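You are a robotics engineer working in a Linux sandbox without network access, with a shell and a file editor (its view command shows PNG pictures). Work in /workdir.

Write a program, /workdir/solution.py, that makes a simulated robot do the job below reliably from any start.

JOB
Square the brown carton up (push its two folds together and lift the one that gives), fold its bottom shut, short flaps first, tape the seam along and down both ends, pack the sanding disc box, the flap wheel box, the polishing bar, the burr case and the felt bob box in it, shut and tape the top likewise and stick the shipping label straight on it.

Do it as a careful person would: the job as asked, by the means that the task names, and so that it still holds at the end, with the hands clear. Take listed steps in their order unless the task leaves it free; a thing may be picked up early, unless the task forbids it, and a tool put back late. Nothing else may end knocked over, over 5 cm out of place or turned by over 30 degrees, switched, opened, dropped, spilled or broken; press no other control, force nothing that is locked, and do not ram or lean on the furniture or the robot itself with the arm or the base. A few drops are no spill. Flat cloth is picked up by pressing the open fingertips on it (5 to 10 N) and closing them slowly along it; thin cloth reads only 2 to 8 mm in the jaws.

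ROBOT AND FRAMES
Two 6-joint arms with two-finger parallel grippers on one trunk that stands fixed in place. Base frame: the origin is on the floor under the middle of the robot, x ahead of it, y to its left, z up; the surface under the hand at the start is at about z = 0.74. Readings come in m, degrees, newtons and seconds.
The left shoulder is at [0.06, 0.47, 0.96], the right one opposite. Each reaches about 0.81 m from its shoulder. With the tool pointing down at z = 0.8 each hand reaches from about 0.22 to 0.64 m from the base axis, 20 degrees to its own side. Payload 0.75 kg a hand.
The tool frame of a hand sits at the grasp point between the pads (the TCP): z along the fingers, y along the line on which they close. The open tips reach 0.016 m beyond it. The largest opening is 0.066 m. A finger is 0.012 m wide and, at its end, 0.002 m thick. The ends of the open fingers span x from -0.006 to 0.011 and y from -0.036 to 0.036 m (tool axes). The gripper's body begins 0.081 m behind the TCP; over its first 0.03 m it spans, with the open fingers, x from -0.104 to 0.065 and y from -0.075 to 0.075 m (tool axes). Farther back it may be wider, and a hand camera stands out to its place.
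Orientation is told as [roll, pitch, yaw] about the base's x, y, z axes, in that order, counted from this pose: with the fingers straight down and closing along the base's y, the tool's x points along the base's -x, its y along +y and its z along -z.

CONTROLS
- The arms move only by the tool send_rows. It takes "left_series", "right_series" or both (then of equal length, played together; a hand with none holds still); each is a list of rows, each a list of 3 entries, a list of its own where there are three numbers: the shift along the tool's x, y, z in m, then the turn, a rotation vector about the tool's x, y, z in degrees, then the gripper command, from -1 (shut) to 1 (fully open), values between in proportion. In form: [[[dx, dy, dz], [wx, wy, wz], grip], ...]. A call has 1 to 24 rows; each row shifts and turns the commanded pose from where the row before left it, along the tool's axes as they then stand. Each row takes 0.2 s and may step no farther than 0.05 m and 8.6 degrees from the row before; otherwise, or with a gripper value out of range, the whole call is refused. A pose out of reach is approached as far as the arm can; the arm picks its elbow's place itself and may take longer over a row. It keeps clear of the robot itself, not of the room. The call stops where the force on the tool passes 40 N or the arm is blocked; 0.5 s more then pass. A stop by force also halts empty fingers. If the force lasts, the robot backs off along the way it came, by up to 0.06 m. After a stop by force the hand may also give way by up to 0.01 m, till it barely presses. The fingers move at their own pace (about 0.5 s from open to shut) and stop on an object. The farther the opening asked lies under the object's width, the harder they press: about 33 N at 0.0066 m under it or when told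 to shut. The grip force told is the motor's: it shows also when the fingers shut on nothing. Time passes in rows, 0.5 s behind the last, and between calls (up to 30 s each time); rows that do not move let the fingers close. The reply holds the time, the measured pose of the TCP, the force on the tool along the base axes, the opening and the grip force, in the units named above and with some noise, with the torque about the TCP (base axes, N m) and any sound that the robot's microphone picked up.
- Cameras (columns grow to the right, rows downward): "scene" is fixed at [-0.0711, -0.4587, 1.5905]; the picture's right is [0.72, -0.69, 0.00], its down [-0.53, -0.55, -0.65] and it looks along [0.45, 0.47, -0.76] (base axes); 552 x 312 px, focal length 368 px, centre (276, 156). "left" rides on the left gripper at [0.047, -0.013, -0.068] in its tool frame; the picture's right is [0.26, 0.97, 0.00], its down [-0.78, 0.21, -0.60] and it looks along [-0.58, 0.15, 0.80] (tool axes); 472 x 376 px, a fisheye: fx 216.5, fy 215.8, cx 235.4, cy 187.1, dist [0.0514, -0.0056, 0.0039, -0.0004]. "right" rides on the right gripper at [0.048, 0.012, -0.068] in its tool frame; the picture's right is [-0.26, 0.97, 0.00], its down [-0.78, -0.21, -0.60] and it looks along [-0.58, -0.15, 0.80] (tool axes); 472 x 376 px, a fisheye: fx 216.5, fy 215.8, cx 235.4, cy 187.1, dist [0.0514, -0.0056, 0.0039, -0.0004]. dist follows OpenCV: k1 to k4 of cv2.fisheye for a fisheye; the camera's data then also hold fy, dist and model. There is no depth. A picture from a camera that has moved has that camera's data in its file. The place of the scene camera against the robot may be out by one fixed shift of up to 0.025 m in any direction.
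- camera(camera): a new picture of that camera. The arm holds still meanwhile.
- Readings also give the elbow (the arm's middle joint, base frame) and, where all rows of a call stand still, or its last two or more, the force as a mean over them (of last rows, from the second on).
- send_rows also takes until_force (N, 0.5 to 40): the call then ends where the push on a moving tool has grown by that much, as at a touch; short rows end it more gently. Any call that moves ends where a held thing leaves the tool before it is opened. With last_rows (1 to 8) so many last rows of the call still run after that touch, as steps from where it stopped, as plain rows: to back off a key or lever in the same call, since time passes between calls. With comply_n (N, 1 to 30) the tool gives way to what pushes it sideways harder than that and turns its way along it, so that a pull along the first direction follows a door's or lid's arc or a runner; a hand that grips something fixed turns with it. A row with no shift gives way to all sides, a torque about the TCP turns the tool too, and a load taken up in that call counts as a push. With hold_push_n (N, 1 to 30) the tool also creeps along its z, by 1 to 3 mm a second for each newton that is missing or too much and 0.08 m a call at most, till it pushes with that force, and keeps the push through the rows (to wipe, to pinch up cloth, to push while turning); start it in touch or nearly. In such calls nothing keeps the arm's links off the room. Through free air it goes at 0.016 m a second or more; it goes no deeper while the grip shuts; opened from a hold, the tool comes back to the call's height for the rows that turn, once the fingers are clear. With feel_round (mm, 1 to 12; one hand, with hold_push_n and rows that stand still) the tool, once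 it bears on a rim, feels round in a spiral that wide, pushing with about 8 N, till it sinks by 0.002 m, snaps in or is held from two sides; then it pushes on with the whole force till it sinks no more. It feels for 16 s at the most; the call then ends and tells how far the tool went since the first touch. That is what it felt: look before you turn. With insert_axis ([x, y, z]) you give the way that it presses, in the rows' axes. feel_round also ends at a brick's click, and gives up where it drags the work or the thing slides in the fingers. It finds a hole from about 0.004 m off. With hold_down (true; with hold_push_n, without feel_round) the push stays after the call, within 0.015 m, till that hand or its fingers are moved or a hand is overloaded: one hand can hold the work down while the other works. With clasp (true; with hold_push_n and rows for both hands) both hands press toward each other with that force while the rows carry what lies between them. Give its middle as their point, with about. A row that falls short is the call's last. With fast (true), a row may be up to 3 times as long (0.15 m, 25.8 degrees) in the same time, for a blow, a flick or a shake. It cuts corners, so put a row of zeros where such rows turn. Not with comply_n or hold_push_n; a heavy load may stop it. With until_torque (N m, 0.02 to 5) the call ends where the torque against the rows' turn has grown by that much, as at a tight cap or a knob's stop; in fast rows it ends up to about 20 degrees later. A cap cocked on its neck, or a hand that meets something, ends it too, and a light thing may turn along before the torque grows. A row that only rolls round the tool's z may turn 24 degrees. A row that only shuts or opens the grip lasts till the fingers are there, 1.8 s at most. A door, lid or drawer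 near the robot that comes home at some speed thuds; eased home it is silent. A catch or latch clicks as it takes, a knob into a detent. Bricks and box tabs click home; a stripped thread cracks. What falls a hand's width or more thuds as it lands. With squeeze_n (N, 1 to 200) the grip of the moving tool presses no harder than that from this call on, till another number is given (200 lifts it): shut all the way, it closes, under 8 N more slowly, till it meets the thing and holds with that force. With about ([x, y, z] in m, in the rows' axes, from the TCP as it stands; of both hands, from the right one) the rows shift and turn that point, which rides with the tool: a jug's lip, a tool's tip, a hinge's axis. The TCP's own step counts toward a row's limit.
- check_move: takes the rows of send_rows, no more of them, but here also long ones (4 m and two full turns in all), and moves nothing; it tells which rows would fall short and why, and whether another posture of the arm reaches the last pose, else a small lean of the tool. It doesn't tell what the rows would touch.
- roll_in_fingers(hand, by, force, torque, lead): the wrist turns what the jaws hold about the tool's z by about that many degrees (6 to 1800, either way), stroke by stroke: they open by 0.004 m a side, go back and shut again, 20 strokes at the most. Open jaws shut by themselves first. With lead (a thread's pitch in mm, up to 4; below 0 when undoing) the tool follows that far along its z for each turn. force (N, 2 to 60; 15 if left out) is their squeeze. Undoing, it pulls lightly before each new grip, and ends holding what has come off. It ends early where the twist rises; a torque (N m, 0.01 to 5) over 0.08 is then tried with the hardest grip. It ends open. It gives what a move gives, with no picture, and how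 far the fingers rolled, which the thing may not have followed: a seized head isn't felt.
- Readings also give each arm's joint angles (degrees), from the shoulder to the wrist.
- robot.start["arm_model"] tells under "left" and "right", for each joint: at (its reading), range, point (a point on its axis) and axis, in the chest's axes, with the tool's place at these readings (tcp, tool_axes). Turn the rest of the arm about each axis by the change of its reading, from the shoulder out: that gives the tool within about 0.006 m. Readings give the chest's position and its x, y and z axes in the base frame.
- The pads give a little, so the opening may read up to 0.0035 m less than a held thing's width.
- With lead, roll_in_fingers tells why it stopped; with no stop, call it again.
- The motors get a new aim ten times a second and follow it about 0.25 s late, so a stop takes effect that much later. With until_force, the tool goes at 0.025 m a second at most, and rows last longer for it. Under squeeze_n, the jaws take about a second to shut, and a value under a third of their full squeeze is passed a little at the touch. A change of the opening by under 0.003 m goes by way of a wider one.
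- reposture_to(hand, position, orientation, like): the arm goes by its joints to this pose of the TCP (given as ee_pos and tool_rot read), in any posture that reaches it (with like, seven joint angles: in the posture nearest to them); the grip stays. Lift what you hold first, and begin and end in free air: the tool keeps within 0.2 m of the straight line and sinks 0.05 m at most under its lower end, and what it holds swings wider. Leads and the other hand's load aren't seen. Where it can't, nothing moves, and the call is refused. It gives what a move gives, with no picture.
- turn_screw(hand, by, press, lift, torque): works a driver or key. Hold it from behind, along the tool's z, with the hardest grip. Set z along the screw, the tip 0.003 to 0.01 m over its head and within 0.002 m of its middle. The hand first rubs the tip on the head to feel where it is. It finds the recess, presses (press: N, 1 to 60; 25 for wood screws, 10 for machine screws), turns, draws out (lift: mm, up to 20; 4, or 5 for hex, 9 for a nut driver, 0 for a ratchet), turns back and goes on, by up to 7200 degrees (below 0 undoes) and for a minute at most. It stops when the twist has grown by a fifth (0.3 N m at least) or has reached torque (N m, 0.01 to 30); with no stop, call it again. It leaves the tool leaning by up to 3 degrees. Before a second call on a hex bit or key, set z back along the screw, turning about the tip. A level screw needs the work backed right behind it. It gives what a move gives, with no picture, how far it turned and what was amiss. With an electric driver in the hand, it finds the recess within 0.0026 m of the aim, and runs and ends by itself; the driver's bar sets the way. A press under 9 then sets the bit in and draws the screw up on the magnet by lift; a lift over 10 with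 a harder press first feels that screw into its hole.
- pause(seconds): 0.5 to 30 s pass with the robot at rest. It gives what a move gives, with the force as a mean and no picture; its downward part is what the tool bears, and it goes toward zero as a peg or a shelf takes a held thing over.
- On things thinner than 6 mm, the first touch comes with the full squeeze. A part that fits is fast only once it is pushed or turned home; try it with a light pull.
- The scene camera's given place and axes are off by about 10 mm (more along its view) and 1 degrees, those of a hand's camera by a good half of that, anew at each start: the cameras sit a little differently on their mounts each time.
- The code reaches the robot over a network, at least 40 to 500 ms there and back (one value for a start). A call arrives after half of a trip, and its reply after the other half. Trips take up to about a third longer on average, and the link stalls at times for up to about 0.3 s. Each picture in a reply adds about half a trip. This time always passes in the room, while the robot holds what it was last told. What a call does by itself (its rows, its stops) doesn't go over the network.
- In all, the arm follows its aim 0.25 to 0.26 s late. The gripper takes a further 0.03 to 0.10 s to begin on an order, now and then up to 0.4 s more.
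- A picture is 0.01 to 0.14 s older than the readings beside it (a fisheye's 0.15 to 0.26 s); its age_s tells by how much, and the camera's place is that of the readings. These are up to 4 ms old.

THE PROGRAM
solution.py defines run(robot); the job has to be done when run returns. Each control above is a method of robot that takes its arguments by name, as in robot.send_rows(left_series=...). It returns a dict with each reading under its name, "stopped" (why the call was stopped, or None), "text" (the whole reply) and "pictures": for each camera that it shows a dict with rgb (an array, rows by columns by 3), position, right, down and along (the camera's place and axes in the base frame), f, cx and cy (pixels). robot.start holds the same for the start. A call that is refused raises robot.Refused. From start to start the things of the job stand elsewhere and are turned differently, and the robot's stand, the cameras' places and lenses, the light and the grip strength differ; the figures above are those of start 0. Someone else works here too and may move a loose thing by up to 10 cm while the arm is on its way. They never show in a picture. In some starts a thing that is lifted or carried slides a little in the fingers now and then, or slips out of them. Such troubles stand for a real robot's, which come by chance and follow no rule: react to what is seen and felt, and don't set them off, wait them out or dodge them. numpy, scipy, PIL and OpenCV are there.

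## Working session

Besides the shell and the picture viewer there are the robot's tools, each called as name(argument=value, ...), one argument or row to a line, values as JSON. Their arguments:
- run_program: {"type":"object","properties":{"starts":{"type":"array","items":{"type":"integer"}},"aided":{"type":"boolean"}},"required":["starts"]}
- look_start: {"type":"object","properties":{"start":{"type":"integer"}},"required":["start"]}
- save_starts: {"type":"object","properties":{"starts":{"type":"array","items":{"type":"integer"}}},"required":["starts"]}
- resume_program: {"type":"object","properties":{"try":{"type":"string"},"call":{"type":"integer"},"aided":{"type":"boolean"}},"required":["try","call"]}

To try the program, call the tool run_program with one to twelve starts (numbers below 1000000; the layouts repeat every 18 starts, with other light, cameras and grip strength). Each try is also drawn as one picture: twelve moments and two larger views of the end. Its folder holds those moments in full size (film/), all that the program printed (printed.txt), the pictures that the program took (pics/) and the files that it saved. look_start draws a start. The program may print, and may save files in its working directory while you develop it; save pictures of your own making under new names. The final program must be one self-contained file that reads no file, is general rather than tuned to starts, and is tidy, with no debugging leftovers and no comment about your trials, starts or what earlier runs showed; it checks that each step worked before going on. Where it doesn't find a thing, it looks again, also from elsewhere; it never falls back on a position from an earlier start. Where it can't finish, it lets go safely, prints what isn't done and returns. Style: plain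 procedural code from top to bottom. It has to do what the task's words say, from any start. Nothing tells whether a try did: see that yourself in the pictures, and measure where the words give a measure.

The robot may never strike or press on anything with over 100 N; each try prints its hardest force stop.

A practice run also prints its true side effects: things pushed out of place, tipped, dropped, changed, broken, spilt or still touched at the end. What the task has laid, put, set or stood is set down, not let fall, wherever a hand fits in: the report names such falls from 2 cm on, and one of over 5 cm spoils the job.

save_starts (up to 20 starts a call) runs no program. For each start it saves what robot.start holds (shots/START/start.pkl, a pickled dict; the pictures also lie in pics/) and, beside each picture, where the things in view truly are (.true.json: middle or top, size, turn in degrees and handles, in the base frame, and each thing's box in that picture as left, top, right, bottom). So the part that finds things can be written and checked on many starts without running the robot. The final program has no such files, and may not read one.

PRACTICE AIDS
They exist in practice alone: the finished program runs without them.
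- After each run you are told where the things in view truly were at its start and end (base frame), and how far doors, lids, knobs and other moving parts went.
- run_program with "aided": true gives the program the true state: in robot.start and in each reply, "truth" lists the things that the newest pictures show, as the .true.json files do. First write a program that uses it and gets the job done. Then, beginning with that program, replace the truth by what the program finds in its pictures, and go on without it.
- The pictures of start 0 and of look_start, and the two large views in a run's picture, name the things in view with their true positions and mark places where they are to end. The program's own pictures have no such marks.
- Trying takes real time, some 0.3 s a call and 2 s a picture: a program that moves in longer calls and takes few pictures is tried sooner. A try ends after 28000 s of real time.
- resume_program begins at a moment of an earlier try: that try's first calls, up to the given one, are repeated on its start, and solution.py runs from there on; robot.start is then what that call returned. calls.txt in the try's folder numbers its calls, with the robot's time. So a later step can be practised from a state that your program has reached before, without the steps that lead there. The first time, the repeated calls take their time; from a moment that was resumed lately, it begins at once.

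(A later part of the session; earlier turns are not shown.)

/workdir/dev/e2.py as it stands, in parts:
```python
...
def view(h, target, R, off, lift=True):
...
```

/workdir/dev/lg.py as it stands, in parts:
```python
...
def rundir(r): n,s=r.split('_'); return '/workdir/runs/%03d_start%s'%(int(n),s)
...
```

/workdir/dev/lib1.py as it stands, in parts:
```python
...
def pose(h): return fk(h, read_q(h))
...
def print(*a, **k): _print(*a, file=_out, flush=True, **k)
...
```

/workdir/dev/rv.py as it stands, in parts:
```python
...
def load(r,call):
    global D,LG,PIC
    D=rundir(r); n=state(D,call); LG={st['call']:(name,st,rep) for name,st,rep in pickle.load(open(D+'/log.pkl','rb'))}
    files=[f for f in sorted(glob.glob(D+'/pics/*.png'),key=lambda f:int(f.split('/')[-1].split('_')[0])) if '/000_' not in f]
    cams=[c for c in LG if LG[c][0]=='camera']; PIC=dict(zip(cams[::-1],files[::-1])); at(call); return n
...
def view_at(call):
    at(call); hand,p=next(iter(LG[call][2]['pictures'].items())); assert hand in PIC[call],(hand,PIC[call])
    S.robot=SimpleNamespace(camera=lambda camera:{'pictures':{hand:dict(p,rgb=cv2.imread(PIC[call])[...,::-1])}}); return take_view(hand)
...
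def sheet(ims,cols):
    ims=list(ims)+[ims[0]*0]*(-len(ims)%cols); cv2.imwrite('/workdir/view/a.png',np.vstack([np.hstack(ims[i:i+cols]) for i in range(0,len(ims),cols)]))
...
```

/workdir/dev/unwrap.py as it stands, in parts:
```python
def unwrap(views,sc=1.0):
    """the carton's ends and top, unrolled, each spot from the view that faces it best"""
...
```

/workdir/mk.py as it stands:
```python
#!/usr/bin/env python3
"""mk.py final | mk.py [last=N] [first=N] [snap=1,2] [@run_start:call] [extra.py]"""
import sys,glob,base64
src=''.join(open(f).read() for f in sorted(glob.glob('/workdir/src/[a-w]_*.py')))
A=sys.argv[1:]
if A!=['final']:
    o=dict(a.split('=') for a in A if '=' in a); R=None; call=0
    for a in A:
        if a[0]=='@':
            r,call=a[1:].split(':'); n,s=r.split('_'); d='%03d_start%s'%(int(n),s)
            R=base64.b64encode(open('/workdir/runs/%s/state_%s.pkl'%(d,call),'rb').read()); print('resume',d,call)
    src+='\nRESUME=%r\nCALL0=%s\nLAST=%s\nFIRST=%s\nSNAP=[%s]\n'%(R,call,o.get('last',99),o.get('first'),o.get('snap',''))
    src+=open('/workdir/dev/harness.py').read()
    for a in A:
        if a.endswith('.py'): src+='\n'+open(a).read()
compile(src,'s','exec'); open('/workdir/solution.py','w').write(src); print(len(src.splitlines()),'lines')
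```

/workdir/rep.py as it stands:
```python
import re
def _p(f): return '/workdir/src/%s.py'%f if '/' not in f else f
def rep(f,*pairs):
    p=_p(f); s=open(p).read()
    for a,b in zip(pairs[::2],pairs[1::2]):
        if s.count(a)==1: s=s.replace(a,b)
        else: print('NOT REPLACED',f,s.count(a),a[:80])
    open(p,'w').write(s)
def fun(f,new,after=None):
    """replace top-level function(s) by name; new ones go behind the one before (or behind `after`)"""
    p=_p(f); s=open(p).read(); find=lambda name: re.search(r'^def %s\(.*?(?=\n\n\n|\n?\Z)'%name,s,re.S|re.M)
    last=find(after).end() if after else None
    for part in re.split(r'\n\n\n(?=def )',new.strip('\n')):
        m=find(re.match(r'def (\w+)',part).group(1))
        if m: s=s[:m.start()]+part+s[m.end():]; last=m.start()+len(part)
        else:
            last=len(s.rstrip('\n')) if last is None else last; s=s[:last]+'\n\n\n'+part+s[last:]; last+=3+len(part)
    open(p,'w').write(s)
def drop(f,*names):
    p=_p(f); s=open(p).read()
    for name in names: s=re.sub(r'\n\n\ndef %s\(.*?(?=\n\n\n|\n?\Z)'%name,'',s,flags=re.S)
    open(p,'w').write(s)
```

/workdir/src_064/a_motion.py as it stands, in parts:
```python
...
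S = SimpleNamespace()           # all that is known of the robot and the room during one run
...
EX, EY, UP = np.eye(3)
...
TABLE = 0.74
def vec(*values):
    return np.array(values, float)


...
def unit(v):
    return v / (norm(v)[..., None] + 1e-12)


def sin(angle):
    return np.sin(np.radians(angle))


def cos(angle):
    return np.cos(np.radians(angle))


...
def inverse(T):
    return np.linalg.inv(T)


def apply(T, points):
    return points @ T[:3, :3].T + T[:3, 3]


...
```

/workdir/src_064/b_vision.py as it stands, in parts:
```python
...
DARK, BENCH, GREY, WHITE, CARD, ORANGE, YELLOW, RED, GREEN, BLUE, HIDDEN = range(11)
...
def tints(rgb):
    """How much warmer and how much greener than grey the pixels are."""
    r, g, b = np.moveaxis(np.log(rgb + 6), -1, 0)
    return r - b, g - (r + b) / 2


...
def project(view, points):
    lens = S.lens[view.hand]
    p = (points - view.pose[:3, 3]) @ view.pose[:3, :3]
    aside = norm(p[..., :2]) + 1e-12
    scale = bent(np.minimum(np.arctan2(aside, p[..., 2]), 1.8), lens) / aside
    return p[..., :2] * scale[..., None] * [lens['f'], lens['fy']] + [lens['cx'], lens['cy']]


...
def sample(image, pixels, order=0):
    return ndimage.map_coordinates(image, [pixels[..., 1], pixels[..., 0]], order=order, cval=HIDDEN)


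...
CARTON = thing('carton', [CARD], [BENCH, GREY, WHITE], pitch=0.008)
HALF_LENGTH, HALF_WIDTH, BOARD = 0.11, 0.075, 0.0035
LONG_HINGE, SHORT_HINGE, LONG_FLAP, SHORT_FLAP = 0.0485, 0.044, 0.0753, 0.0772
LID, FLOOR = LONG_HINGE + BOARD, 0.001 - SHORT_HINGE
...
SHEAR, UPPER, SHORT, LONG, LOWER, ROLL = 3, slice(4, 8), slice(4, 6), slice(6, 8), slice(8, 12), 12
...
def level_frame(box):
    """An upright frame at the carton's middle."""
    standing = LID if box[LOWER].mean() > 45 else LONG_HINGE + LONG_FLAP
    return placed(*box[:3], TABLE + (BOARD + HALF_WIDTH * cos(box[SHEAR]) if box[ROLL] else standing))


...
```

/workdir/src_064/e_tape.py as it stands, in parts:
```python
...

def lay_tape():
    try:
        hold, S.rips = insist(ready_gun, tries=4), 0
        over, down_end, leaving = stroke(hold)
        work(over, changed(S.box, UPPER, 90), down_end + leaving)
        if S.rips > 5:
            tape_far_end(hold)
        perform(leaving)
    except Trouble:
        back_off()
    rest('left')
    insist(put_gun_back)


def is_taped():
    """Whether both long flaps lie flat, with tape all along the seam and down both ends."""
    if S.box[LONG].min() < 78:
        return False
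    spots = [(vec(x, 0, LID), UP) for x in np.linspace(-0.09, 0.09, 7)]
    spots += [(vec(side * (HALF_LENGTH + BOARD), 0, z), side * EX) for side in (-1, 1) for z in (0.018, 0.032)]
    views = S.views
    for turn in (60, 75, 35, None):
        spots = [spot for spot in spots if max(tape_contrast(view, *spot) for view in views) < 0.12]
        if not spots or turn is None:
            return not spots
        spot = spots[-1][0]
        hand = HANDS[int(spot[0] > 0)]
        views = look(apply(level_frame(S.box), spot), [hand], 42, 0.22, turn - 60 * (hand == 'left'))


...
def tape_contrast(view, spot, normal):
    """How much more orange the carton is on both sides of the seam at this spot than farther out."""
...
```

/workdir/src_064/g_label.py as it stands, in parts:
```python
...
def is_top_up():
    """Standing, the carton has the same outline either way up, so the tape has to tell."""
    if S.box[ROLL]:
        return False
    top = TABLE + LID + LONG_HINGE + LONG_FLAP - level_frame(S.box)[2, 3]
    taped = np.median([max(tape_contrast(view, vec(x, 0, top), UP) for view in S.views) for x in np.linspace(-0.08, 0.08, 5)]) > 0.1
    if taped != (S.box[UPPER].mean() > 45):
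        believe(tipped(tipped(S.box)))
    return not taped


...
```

View /workdir/view/a.png

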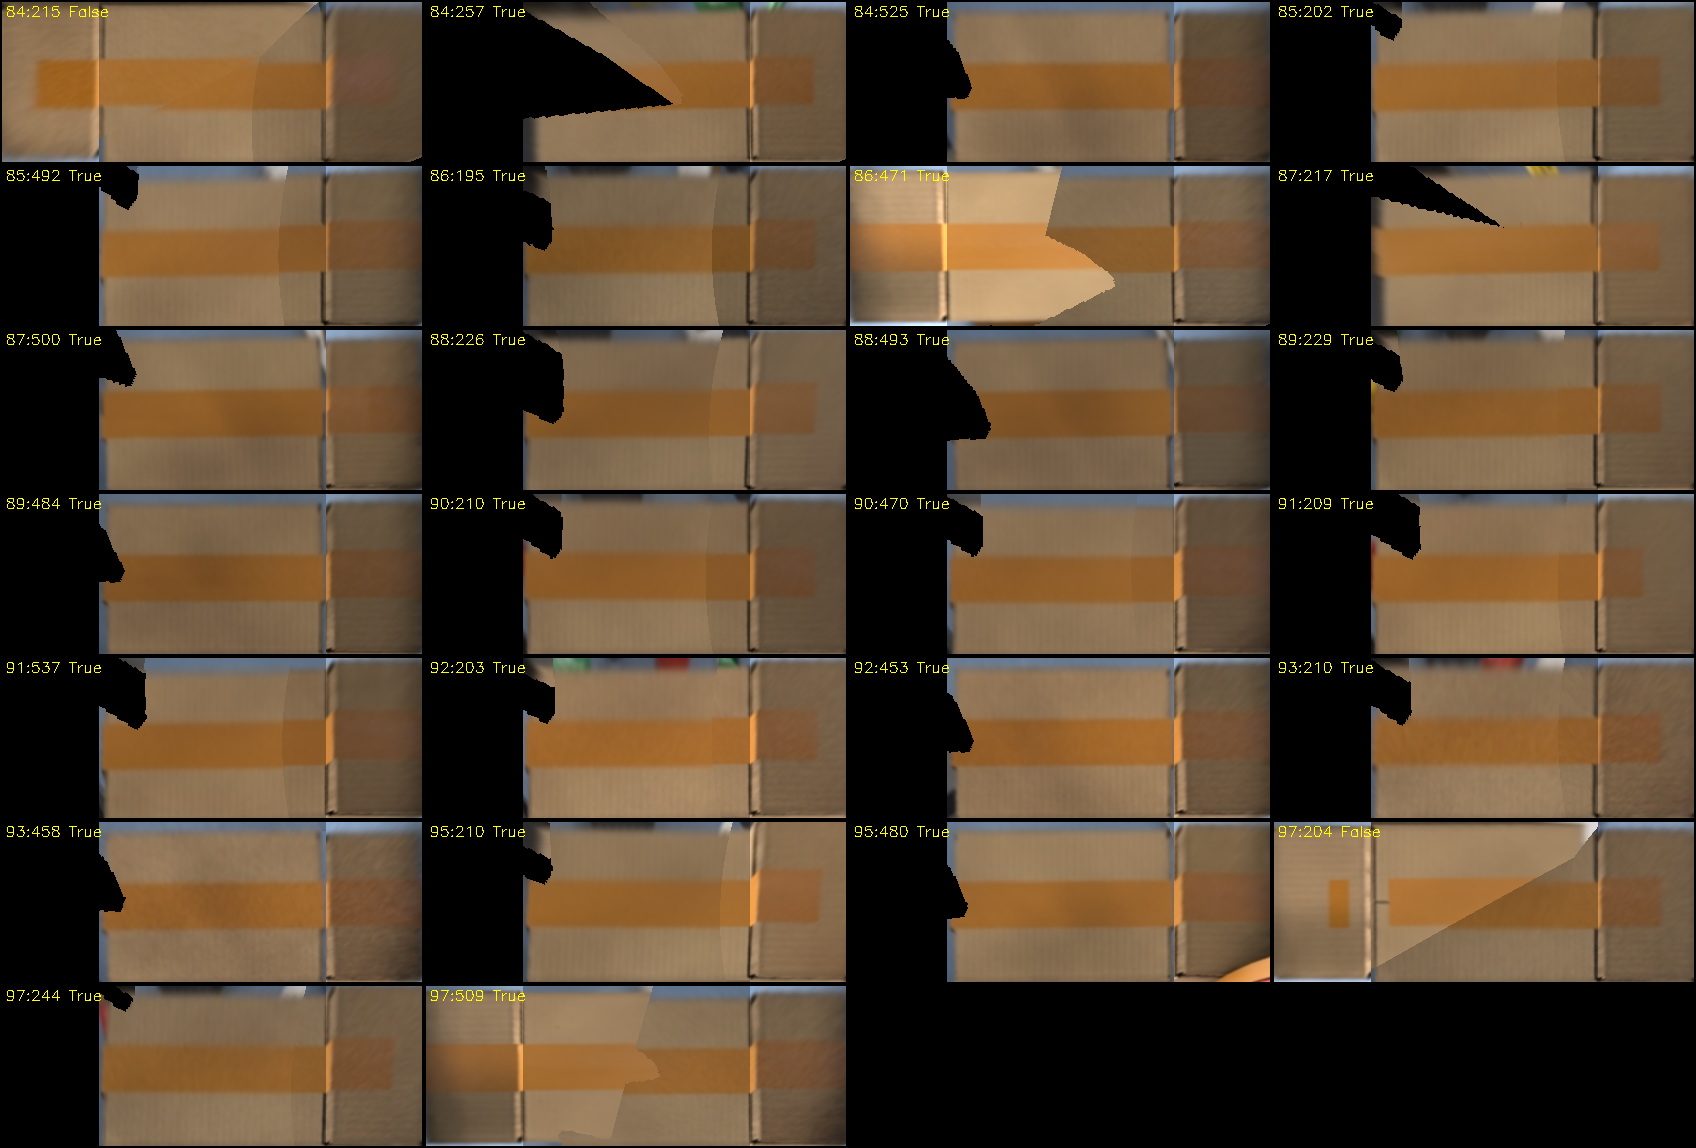

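```bash
cd /workdir && cat >> dev/unwrap.py <<'E'
def tapes(run,starts,cols=3,sc=1.0):
    ims=[]
    for s in starts:
        for l in open(rundir('%d_%d'%(run,s))+'/out.txt'):
            if ' SEEN' in l and l[0].isdigit(): n=int(l.split()[0])
            if 'TAPED' in l:
                c=int(l.split()[0]); load('%d_%d'%(run,s),c)
                if S.box[LONG].min()<70: continue
                V=[view_at(k) for k in sorted(PIC) if n-1<=k<=c and 'scene' not in PIC[k]]
                print(s,c,l.split()[-1],*[np.array([min(tape_contrast(v,vec(sd*(HALF_LENGTH+BOARD),0,z),sd*EX) for z in zs) for v in V]).round(2) for sd,zs in ((-1,(.018,.032)),(1,(.018,.032)),(1,(-.03,)))])
                im=unwrap(V,sc); cv2.putText(im,'%d:%d %s'%(s,c,l.split()[-1]),(3,14),0,.5,(0,255,255),1); ims.append(np.pad(im,((2,2),(2,2),(0,0))))
    sheet(ims,cols)
E
python dev/rv.py dev/unwrap.py "tapes(64,[84,85,86,87,88,89,90,91,92,93,95,97],5,.7)"
```

```text
84 215 False [0.88 0.   0.   0.   0.  ] [ 0.    0.    0.02  0.01 -0.13] [ 0.    0.   -0.01 -0.02  0.02]
84 257 True [0.66 0.   0.   0.  ] [0.   0.   0.02 0.35] [ 0.    0.   -0.02 -0.03]
84 525 True [0.26 0.   0.  ] [0.   0.   0.19] [0.   0.   0.05]
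85 202 True [0.85 0.   0.  ] [0.   0.   0.36] [ 0.    0.   -0.02]
85 492 True [0.45 0.   0.  ] [0.   0.   0.33] [0.   0.   0.18]
86 195 True [0.59 0.   0.  ] [0.   0.   0.26] [0.   0.   0.01]
86 471 True [0.07 0.   0.   0.53] [0.   0.   0.23 0.  ] [0.   0.   0.17 0.  ]
87 217 True [0.82 0.   0.   0.  ] [0.   0.   0.11 0.26] [ 0.    0.   -0.01 -0.01]
87 500 True [0.21 0.   0.  ] [0.   0.   0.23] [0.   0.   0.19]
88 226 True [0.7 0.  0. ] [0.   0.   0.29] [ 0.  0. -0.]
88 493 True [0.21 0.   0.  ] [0.   0.   0.23] [0.   0.   0.13]
89 229 True [0.77 0.   0.  ] [0.   0.   0.29] [ 0.    0.   -0.03]
89 484 True [0.17 0.   0.  ] [0.   0.   0.27] [0.   0.   0.15]
90 210 True [0.86 0.   0.  ] [0.   0.   0.18] [0.   0.   0.01]
90 470 True [0.8 0.  0. ] [0.   0.   0.15] [0.   0.   0.05]
91 209 True [0.81 0.   0.  ] [0.   0.   0.24] [ 0.    0.   -0.01]
91 537 True [0.84 0.   0.  ] [0.   0.   0.21] [0.   0.   0.11]
92 203 True [0.79 0.   0.  ] [0.   0.   0.23] [ 0.    0.   -0.01]
92 453 True [0.3 0.  0. ] [0.   0.   0.21] [0.   0.   0.12]
93 210 True [0.78 0.   0.  ] [0.   0.   0.29] [ 0.    0.   -0.02]
93 458 True [0.21 0.   0.  ] [0.   0.   0.25] [0.  0.  0.1]
95 210 True [0.71 0.   0.  ] [0.   0.   0.34] [ 0.    0.   -0.03]
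95 480 True [0.17 0.   0.  ] [0.   0.   0.26] [0.  0.  0.1]
97 204 False [0.1  0.   0.   0.09 0.09] [0.   0.   0.29 0.   0.  ] [ 0.    0.   -0.01  0.    0.  ]
97 244 True [0.77 0.   0.  ] [0.   0.   0.28] [ 0.  0. -0.]
97 509 True [0.07 0.   0.   0.51] [0.   0.   0.23 0.  ] [0.   0.   0.16 0.  ]
```

View /workdir/view/a.png

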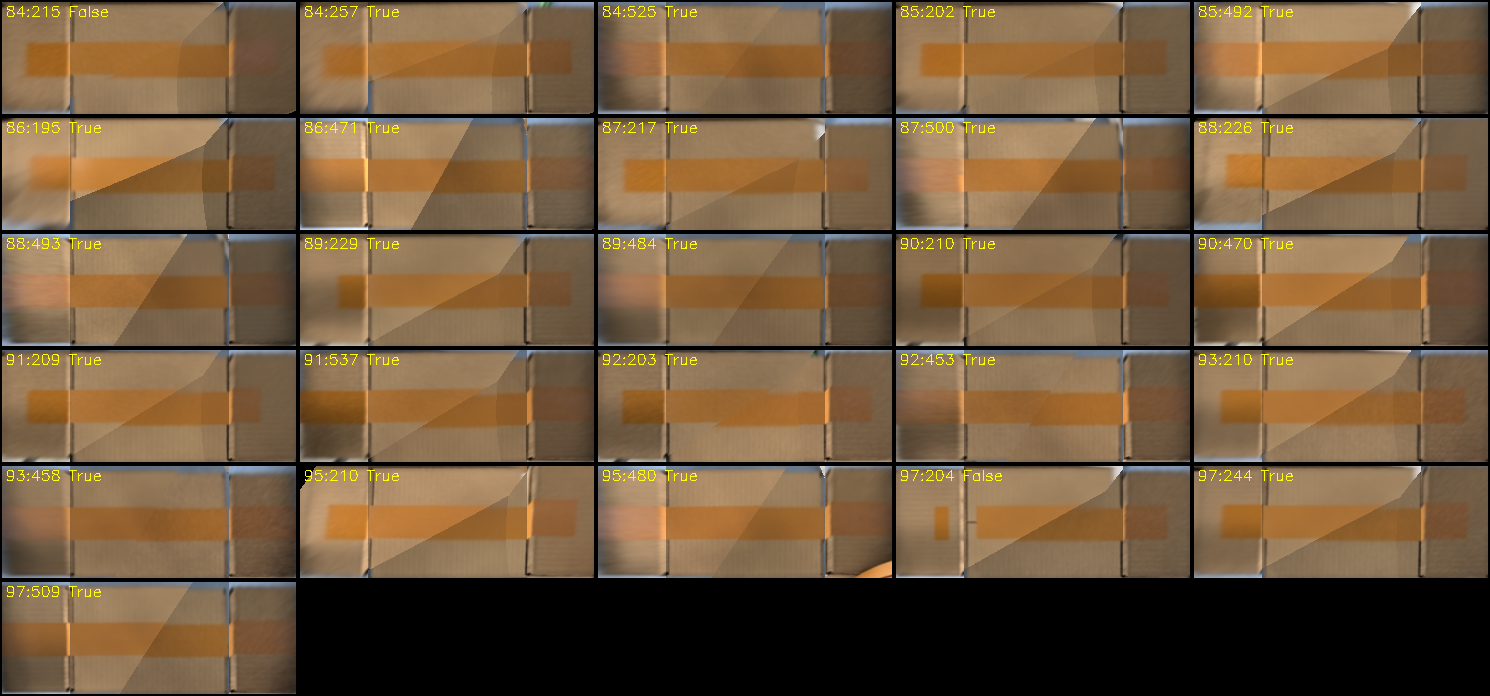

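```bash
cd /workdir && cat > dev/t2.py <<'E'
def con(view,spot,normal,w):
    T = level_frame(S.box); across = vec(sin(S.box[SHEAR]), cos(S.box[SHEAR]), 0)
    pixels = project(view, apply(T, spot + vec(-0.009, 0.009, -0.056, -0.046, 0.046, 0.056)[:, None] * across))
    on_card = np.isin(sample(view.kind, pixels), [CARD, ORANGE])
    if not on_card[:2].all() or on_card.sum() < 4 or unit(apply(inverse(T), view.pose[:3, 3]) - spot) @ normal < 0.15: return 0
    a,b = tints(np.stack([sample(view.rgb[..., c], pixels[on_card], 1) for c in range(3)], -1)); m=a*w[0]+b*w[1]
    return m[:2].min() - np.median(m[2:])
def go(pats):
    rows={}
    for d in sorted(sum((glob.glob('/workdir/runs/'+p) for p in pats),[])):
        r=d.split('/')[-1].replace('start','')
        for l in open(d+'/out.txt'):
            if ' SEEN' in l and l[0].isdigit(): n=int(l.split()[0])
            if 'TAPED' in l or 'TOPUP' in l:
                c=int(l.split()[0]); load(r,c)
                if S.box[ROLL]: continue
                V=[view_at(k) for k in sorted(PIC) if n-1<=k<=c and 'scene' not in PIC[k]]; E=HALF_LENGTH+BOARD
                if 'TOPUP' in l:
                    top = TABLE + LID + LONG_HINGE + LONG_FLAP - level_frame(S.box)[2, 3]
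                    rows.setdefault('topup'+l.split()[-1],[]).append([[np.median([max(con(v, vec(x, 0, top), UP,w) for v in V) for x in np.linspace(-0.08, 0.08, 5)])] for w in ((1,0),(.5,-1))]); continue
                if S.box[LONG].min()<70: continue
                spots=[(vec(-E,0,z),-EX) for z in (-.03,.018,.029,.039)]+[(vec(x,0,LID),UP) for x in (-.101,-.09,0,.09,.101)]+[(vec(E,0,z),EX) for z in (.039,.029,.018,-.03)]
                M=np.array([[max(con(v,*s,w) for v in V) for s in spots] for w in ((1,0),(.5,-1))])
                if 'False' in l: print(r,c,'\n',M.round(2))
                else: rows.setdefault('top' if S.box[LOWER].mean()>45 else 'bottom',[]).append(M)
    for k,v in rows.items(): print(k,len(v),'min\n',np.min(v,0).round(2),'\nmax\n',np.max(v,0).round(2))
E
python dev/rv.py dev/t2.py "go(['061*','064*'])"
```

```text
064_84 215 
 [[0.   0.88 0.85 0.   0.66 0.63 0.69 0.68 0.68 0.05 0.03 0.02 0.02]
 [0.   0.23 0.23 0.   0.23 0.21 0.21 0.22 0.22 0.1  0.1  0.09 0.  ]]
064_97 204 
 [[0.   0.82 0.47 0.   0.01 0.67 0.64 0.61 0.61 0.31 0.29 0.29 0.  ]
 [0.   0.23 0.16 0.01 0.   0.2  0.2  0.2  0.2  0.15 0.15 0.16 0.  ]]
bottom 24 min
 [[0.   0.23 0.25 0.22 0.38 0.46 0.61 0.6  0.61 0.2  0.18 0.18 0.  ]
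 [0.   0.14 0.15 0.13 0.16 0.17 0.2  0.2  0.2  0.12 0.12 0.12 0.  ]] 
max
 [[0.02 0.9  0.92 0.93 0.69 0.68 0.69 0.69 0.69 0.44 0.4  0.39 0.01]
 [0.01 0.23 0.24 0.24 0.22 0.22 0.21 0.22 0.25 0.19 0.17 0.17 0.01]]
topupTrue 24 min
 [[ 0.]
 [-0.]] 
max
 [[0.05]
 [0.02]]
top 24 min
 [[0.   0.17 0.2  0.23 0.51 0.54 0.56 0.57 0.59 0.23 0.18 0.15 0.05]
 [0.03 0.12 0.13 0.12 0.19 0.19 0.19 0.2  0.2  0.12 0.12 0.1  0.08]] 
max
 [[0.74 0.84 0.86 0.88 0.71 0.68 0.66 0.72 0.72 0.39 0.37 0.34 0.26]
 [0.22 0.23 0.22 0.22 0.22 0.22 0.21 0.22 0.27 0.18 0.17 0.16 0.14]]
```

```bash
cd /workdir && python - <<'E'
from rep import *
rep('e_tape','np.linspace(-0.09, 0.09, 7)','np.linspace(-0.101, 0.101, 11)','for z in (0.018, 0.032)','for z in (0.018, 0.029, 0.039)',
'max(tape_contrast(view, *spot) for view in views) < 0.12]','not any(shows_tape(view, *spot) for view in views)]')
drop('e_tape','tape_contrast')
fun('e_tape','''
def shows_tape(view, spot, normal):
    """Whether the carton is redder on both sides of the seam at this spot than farther out."""
    T = level_frame(S.box)
    across = vec(sin(S.box[SHEAR]), cos(S.box[SHEAR]), 0)
    pixels = project(view, apply(T, spot + vec(-0.009, 0.009, -0.056, -0.046, 0.046, 0.056)[:, None] * across))
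    on_card = np.isin(sample(view.kind, pixels), [CARD, ORANGE, YELLOW])
    if not on_card[:2].all() or on_card.sum() < 4 or unit(apply(inverse(T), view.pose[:3, 3]) - spot) @ normal < 0.15:
        return False
    warm, green = tints(np.stack([sample(view.rgb[..., c], pixels[on_card], 1) for c in range(3)], -1))
    red = warm / 2 - green
    return red[:2].min() - np.median(red[2:]) > 0.06
''',after='lay_tape')
rep('g_label','taped = np.median([max(tape_contrast(view, vec(x, 0, top), UP) for view in S.views) for x in np.linspace(-0.08, 0.08, 5)]) > 0.1',
'taped = sum(any(shows_tape(view, vec(x, 0, top), UP) for view in S.views) for x in np.linspace(-0.08, 0.08, 5)) > 2')
E
grep -n "tape_contrast" src/*.py; cat > dev/t3.py <<'E'
def go(pats):
    global look
    out=[]
    for d in sorted(sum((glob.glob('/workdir/runs/'+p) for p in pats),[])):
        r=d.split('/')[-1].replace('start','')
        for l in open(d+'/out.txt'):
            if ' SEEN' in l and l[0].isdigit(): n=int(l.split()[0])
            if 'TAPED' in l:
                c=int(l.split()[0]); load(r,c); S.views=[view_at(k) for k in sorted(PIC) if n-1<=k<=c and 'scene' not in PIC[k]]
                look=lambda *a:S.views
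                out.append(str(is_taped())==l.split()[-1])
                if not out[-1]: print(r,c,'was',l.split()[-1],'now',is_taped())
    print(len(out),sum(out))
E
python dev/rv.py dev/t3.py "go(['057*','061*','064*'])"; sed -i '/print(s,c,l.split/d' dev/unwrap.py; awk '$1>=96 && $1<=118' runs/064_start89/out.txt | cut -c1-210; awk '$1>=184 && $1<=192' runs/064_start97/out.txt | cut -c1-330
```

```text
70 70
97 t279    agreement 1.00 1.88
97 t279  SEEN (401.8 20.6) yaw -64.4 wall 2 up[0 0 0 0] low[0 0 0 0] roll 90 cpu 2
97 t279  TRUE (401.0 19.0 746) yaw -64.5 tilt 0 wall 2.0 b[0? 0 0 0] t[0? 0 0 0]
102 t295    open_carton l err[ 1  2 -1] F[-1  2  2] w0.0 r err[ 0  0 -1] F[1 1 2] w65.9 |  
103 t297    open_carton l err[ 0  2 -1] F[-5  7 10] w0.0 r err[-1 -2  1] F[-3 -3 19] w65.3 |  
104 t299    open_carton l err[1 0 0] F[-3  1  3] w0.0 r err[-2 -2 -1] F[ 1  1 -3] w65.9 |  
105 t302 TROUBLE a hand has not met what it should ['square_up', 'work_until', 'open_carton', 'perform', 'play']
107 t308    back_off l err[ 1 -1  0] F[ 0  0 -4] w0.0 | (408.5 7.5 746) yaw -64.5 tilt 1 wall 2.0 b[0? 0 0 0] t[0? 0 0 0] 
109 t312    back_off r err[3 1 0] F[-2  0 -4] w65.9 | (409.0 7.0 746) yaw -63.9 tilt 0 wall 2.0 b[0? 0 0 0] t[0? 0 0 0?] 
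113 t318    agreement 1.00 1.90
113 t318  SEEN (409.6 8.1) yaw -63.8 wall 2 up[0 0 0 0] low[0 0 0 0] roll 90 cpu 6
113 t318  TRUE (409.0 7.0 746) yaw -63.9 tilt 0 wall 2.0 b[0? 0 0 0] t[0? 0 0? 0]
115 t345    open_carton l err[ 1 -1  0] F[1 0 2] w0.0 r err[2 0 0] F[1 2 2] w0.0 |  
116 t350    open_carton l err[ 1  0 -1] F[-1  0 -3] w0.0 r err[0 2 2] F[-1 -1 -2] w0.0 | (411.5 12.0 746) yaw -77.3 tilt 0 wall 2.0 b[0? 0 0 0] t[0? 0 0 0] 
184 t650    lay_tape l err[-1  1  0] F[ 1  0 26] w39.9 r err[-2  1 -3] F[ 0 -9 -6] w21.7 | (361.5 -43.5 864) yaw -31.5 tilt 90 wall 90.0 b[90 90 90 90] t[0? 0? 0 0?] roller[-136    6   52] meas[-135   19   58] aim[-130   24   77] lead 50 tilt 0 droop-2.8 pry-0.3 c[ 2 -5  7] M[ 0.   0.1 -0.4]
185 t650 heard snap, rip
185 t653    tape_far_end r err[ 9 -2 -1] F[-4  7 -5] w22.4 | (361.5 -43.5 864) yaw -31.5 tilt 90 wall 90.0 b[90 90 90 90] t[0? 0? 0 0?] roller[-127    1   19] meas[-114   19   40] aim[-99  23  78] lead 58 tilt 0 droop-3.4 pry-6.0 c[  3 -11   9] M[ 0.1  0.2 -0.9]
186 t657    tape_far_end r err[ 2  1 -6] F[ 0  2 -8] w22.4 | (361.5 -43.5 864) yaw -31.5 tilt 90 wall 90.0 b[90 90 90 90] t[0? 0? 0 0?] roller[-142   -4  -21] meas[-128   19   -1] aim[-132   28   37] lead 55 tilt -2 droop-5.1 pry-6.0 c[  3 -10  11] M[ 0.2 -0.1 -0.2]
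187 t657 heard snap
187 t662    lay_tape l err[-1  0  0] F[ 0  0 -3] w39.9 r err[-2  1 -5] F[ 0  2 -7] w22.0 | (361.5 -43.5 864) yaw -31.5 tilt 90 wall 90.0 b[90 90 90 90] t[0? 0? 0 0?] roller[-198  -10  103] meas[-176   11  106] aim[-173   16  147] lead 5 tilt 3 droop-5.0 pry-5.0 c[  4 -10  10] M[ 0.   0.2 -0.1]
191 t680    put_gun_back r err[-2  2  0] F[ 1 -1 -2] w22.0 |  roller[371 -97 -72] meas[355 -88 -81] aim[359 -85 -74] lead 43 tilt 45 droop-2.1 pry-4.7 c[ 5 -4  8] M[-0.1  0.4 -0.1]
```

```bash
cd /workdir && python - <<'E'
import glob,pickle
for d in sorted(glob.glob('runs/06[14]_*')):
    s=''
    for name,st,r in pickle.load(open(d+'/log.pkl','rb')):
        h=str(r.get('heard'))
        if 'snap' in h: s+=' %d%s(%s)'%(st['call'],'O' if 'work' in st['who'] else 'F' if 'tape_far_end' in st['who'] else 'L',''.join(w.strip()[0] for w in h.split(',')))
    print(d[-11:],s)
E
python dev/rv.py "
load('64_84',215); n=[k for k in PIC if k<=215][-1]
ks=sorted(k for k in PIC if k<=215)[-5:]; v=view_at(ks[0]); T=level_frame(S.box)
for z in (.018,.029,.039):
    px=project(v,apply(T,vec(-.1135,0,z)+vec(-0.009, 0.009, -0.056, -0.046, 0.046, 0.056)[:, None]*EY)); print(sample(v.kind,px), unit(apply(inverse(T), v.pose[:3, 3]) - vec(-.1135,0,z)))
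"
```

```text
061_start60  197L(s) 441F(rsr) 442L(s)
061_start61  198L(s) 439F(rsr) 440L(s)
061_start62  181L(s) 467L(s)
061_start63  204L(s) 466F(rsr) 467L(s)
061_start64  178L(s) 437F(rsr) 438L(s)
061_start65  176L(s) 446F(sr) 447L(s)
061_start66  201L(s) 468F(rsr) 469L(s)
061_start67  193L(s) 493F(rsr) 494L(s)
061_start68  184L(s) 468F(rsr) 469L(s)
061_start69  211L(s) 467F(rsr) 468L(s)
061_start70  189L(s) 449F(rsr) 450L(s)
061_start71  194L(s) 446F(rsr) 447L(s)
064_start84  196L(s) 242L(s) 508F(rsr) 509L(s)
064_start85  189L(s) 477F(rsr) 478L(s)
064_start86  182L(s) 452F(rsr) 453L(s)
064_start87  202L(s) 483F(rsr) 484L(s)
064_start88  191L(s) 476F(rsr) 477L(s)
064_start89  215L(s) 467F(rsr) 468L(s)
064_start90  196L(s) 456F(rsr) 457L(s)
064_start91  195L(s) 523F(sr) 524L(s)
064_start92  189L(s) 436F(rsr) 437L(s)
064_start93  195L(s) 440F(rsr) 441L(s)
064_start95  195L(s) 463F(rsr) 464L(s)
064_start97  185F(sr) 187L(s) 231L(s) 490F(rsr) 491L(s)
[5 5 4 4 4 4] [-0.417  0.463  0.782]
[5 5 4 4 4 4] [-0.43   0.478  0.766]
[8 5 4 4 4 4] [-0.443  0.492  0.749]
```

```bash
cd /workdir; awk '$1>=474 && $1<=478' runs/064_start85/out.txt | grep -o -e "^[0-9]* t[0-9]* *[a-z_]* " -e "roller\[[^]]*\]" -e "heard.*" | tr '\n' ' '; python dev/rv.py dev/unwrap.py "
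ims=[]
for r,c in (('64_86',471),('64_97',509),('64_85',492)):
    load(r,c); ims.append(unwrap([view_at(k) for k in sorted(k for k in PIC if k<=c)[-4:] if k>c-9],2.0))
sheet(ims,1)"
```

```text
474 t1588 heard  475 t1596    lay_tape  roller[-128   12   57] 476 t1596 heard  476 t1600    tape_far_end  roller[-127   -1   17] 477 t1600 heard  477 t1604    tape_far_end  roller[-138   -9  -23] 478 t1604 heard  478 t1609    lay_tape  roller[-189   10  105] 
```

View /workdir/view/a.png

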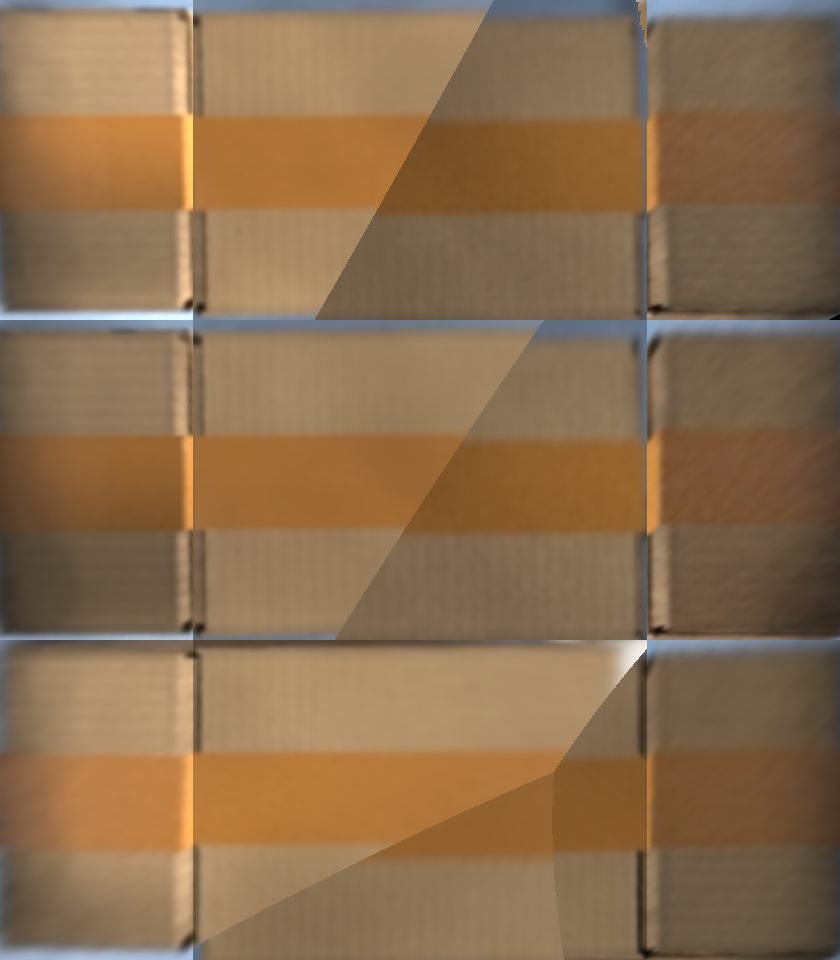

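```bash
cd /workdir && python - <<'E'
from rep import *
rep('e_tape','on_card = np.isin(sample(view.kind, pixels), [CARD, ORANGE, YELLOW])','on_card = ~np.isin(sample(view.kind, pixels), [DARK, HIDDEN, *CARTON.ground])')
E
python dev/rv.py dev/t3.py "go(['057*','061*','064*'])"; python dev/rv.py "
for d in sorted(glob.glob('/workdir/runs/064*')):
    r=d.split('/')[-1].replace('start','')
    for l in open(d+'/out.txt'):
        if 'TOPUP True' in l:
            c=int(l.split()[0]); load(r,c); S.views=[view_at(c-1),view_at(c)]; print(is_top_up(),end=' ')
"
./mk.py final
```

```text
064_84 215 was False now True
70 69
True True True True True True True True True True True True 2034 lines
```

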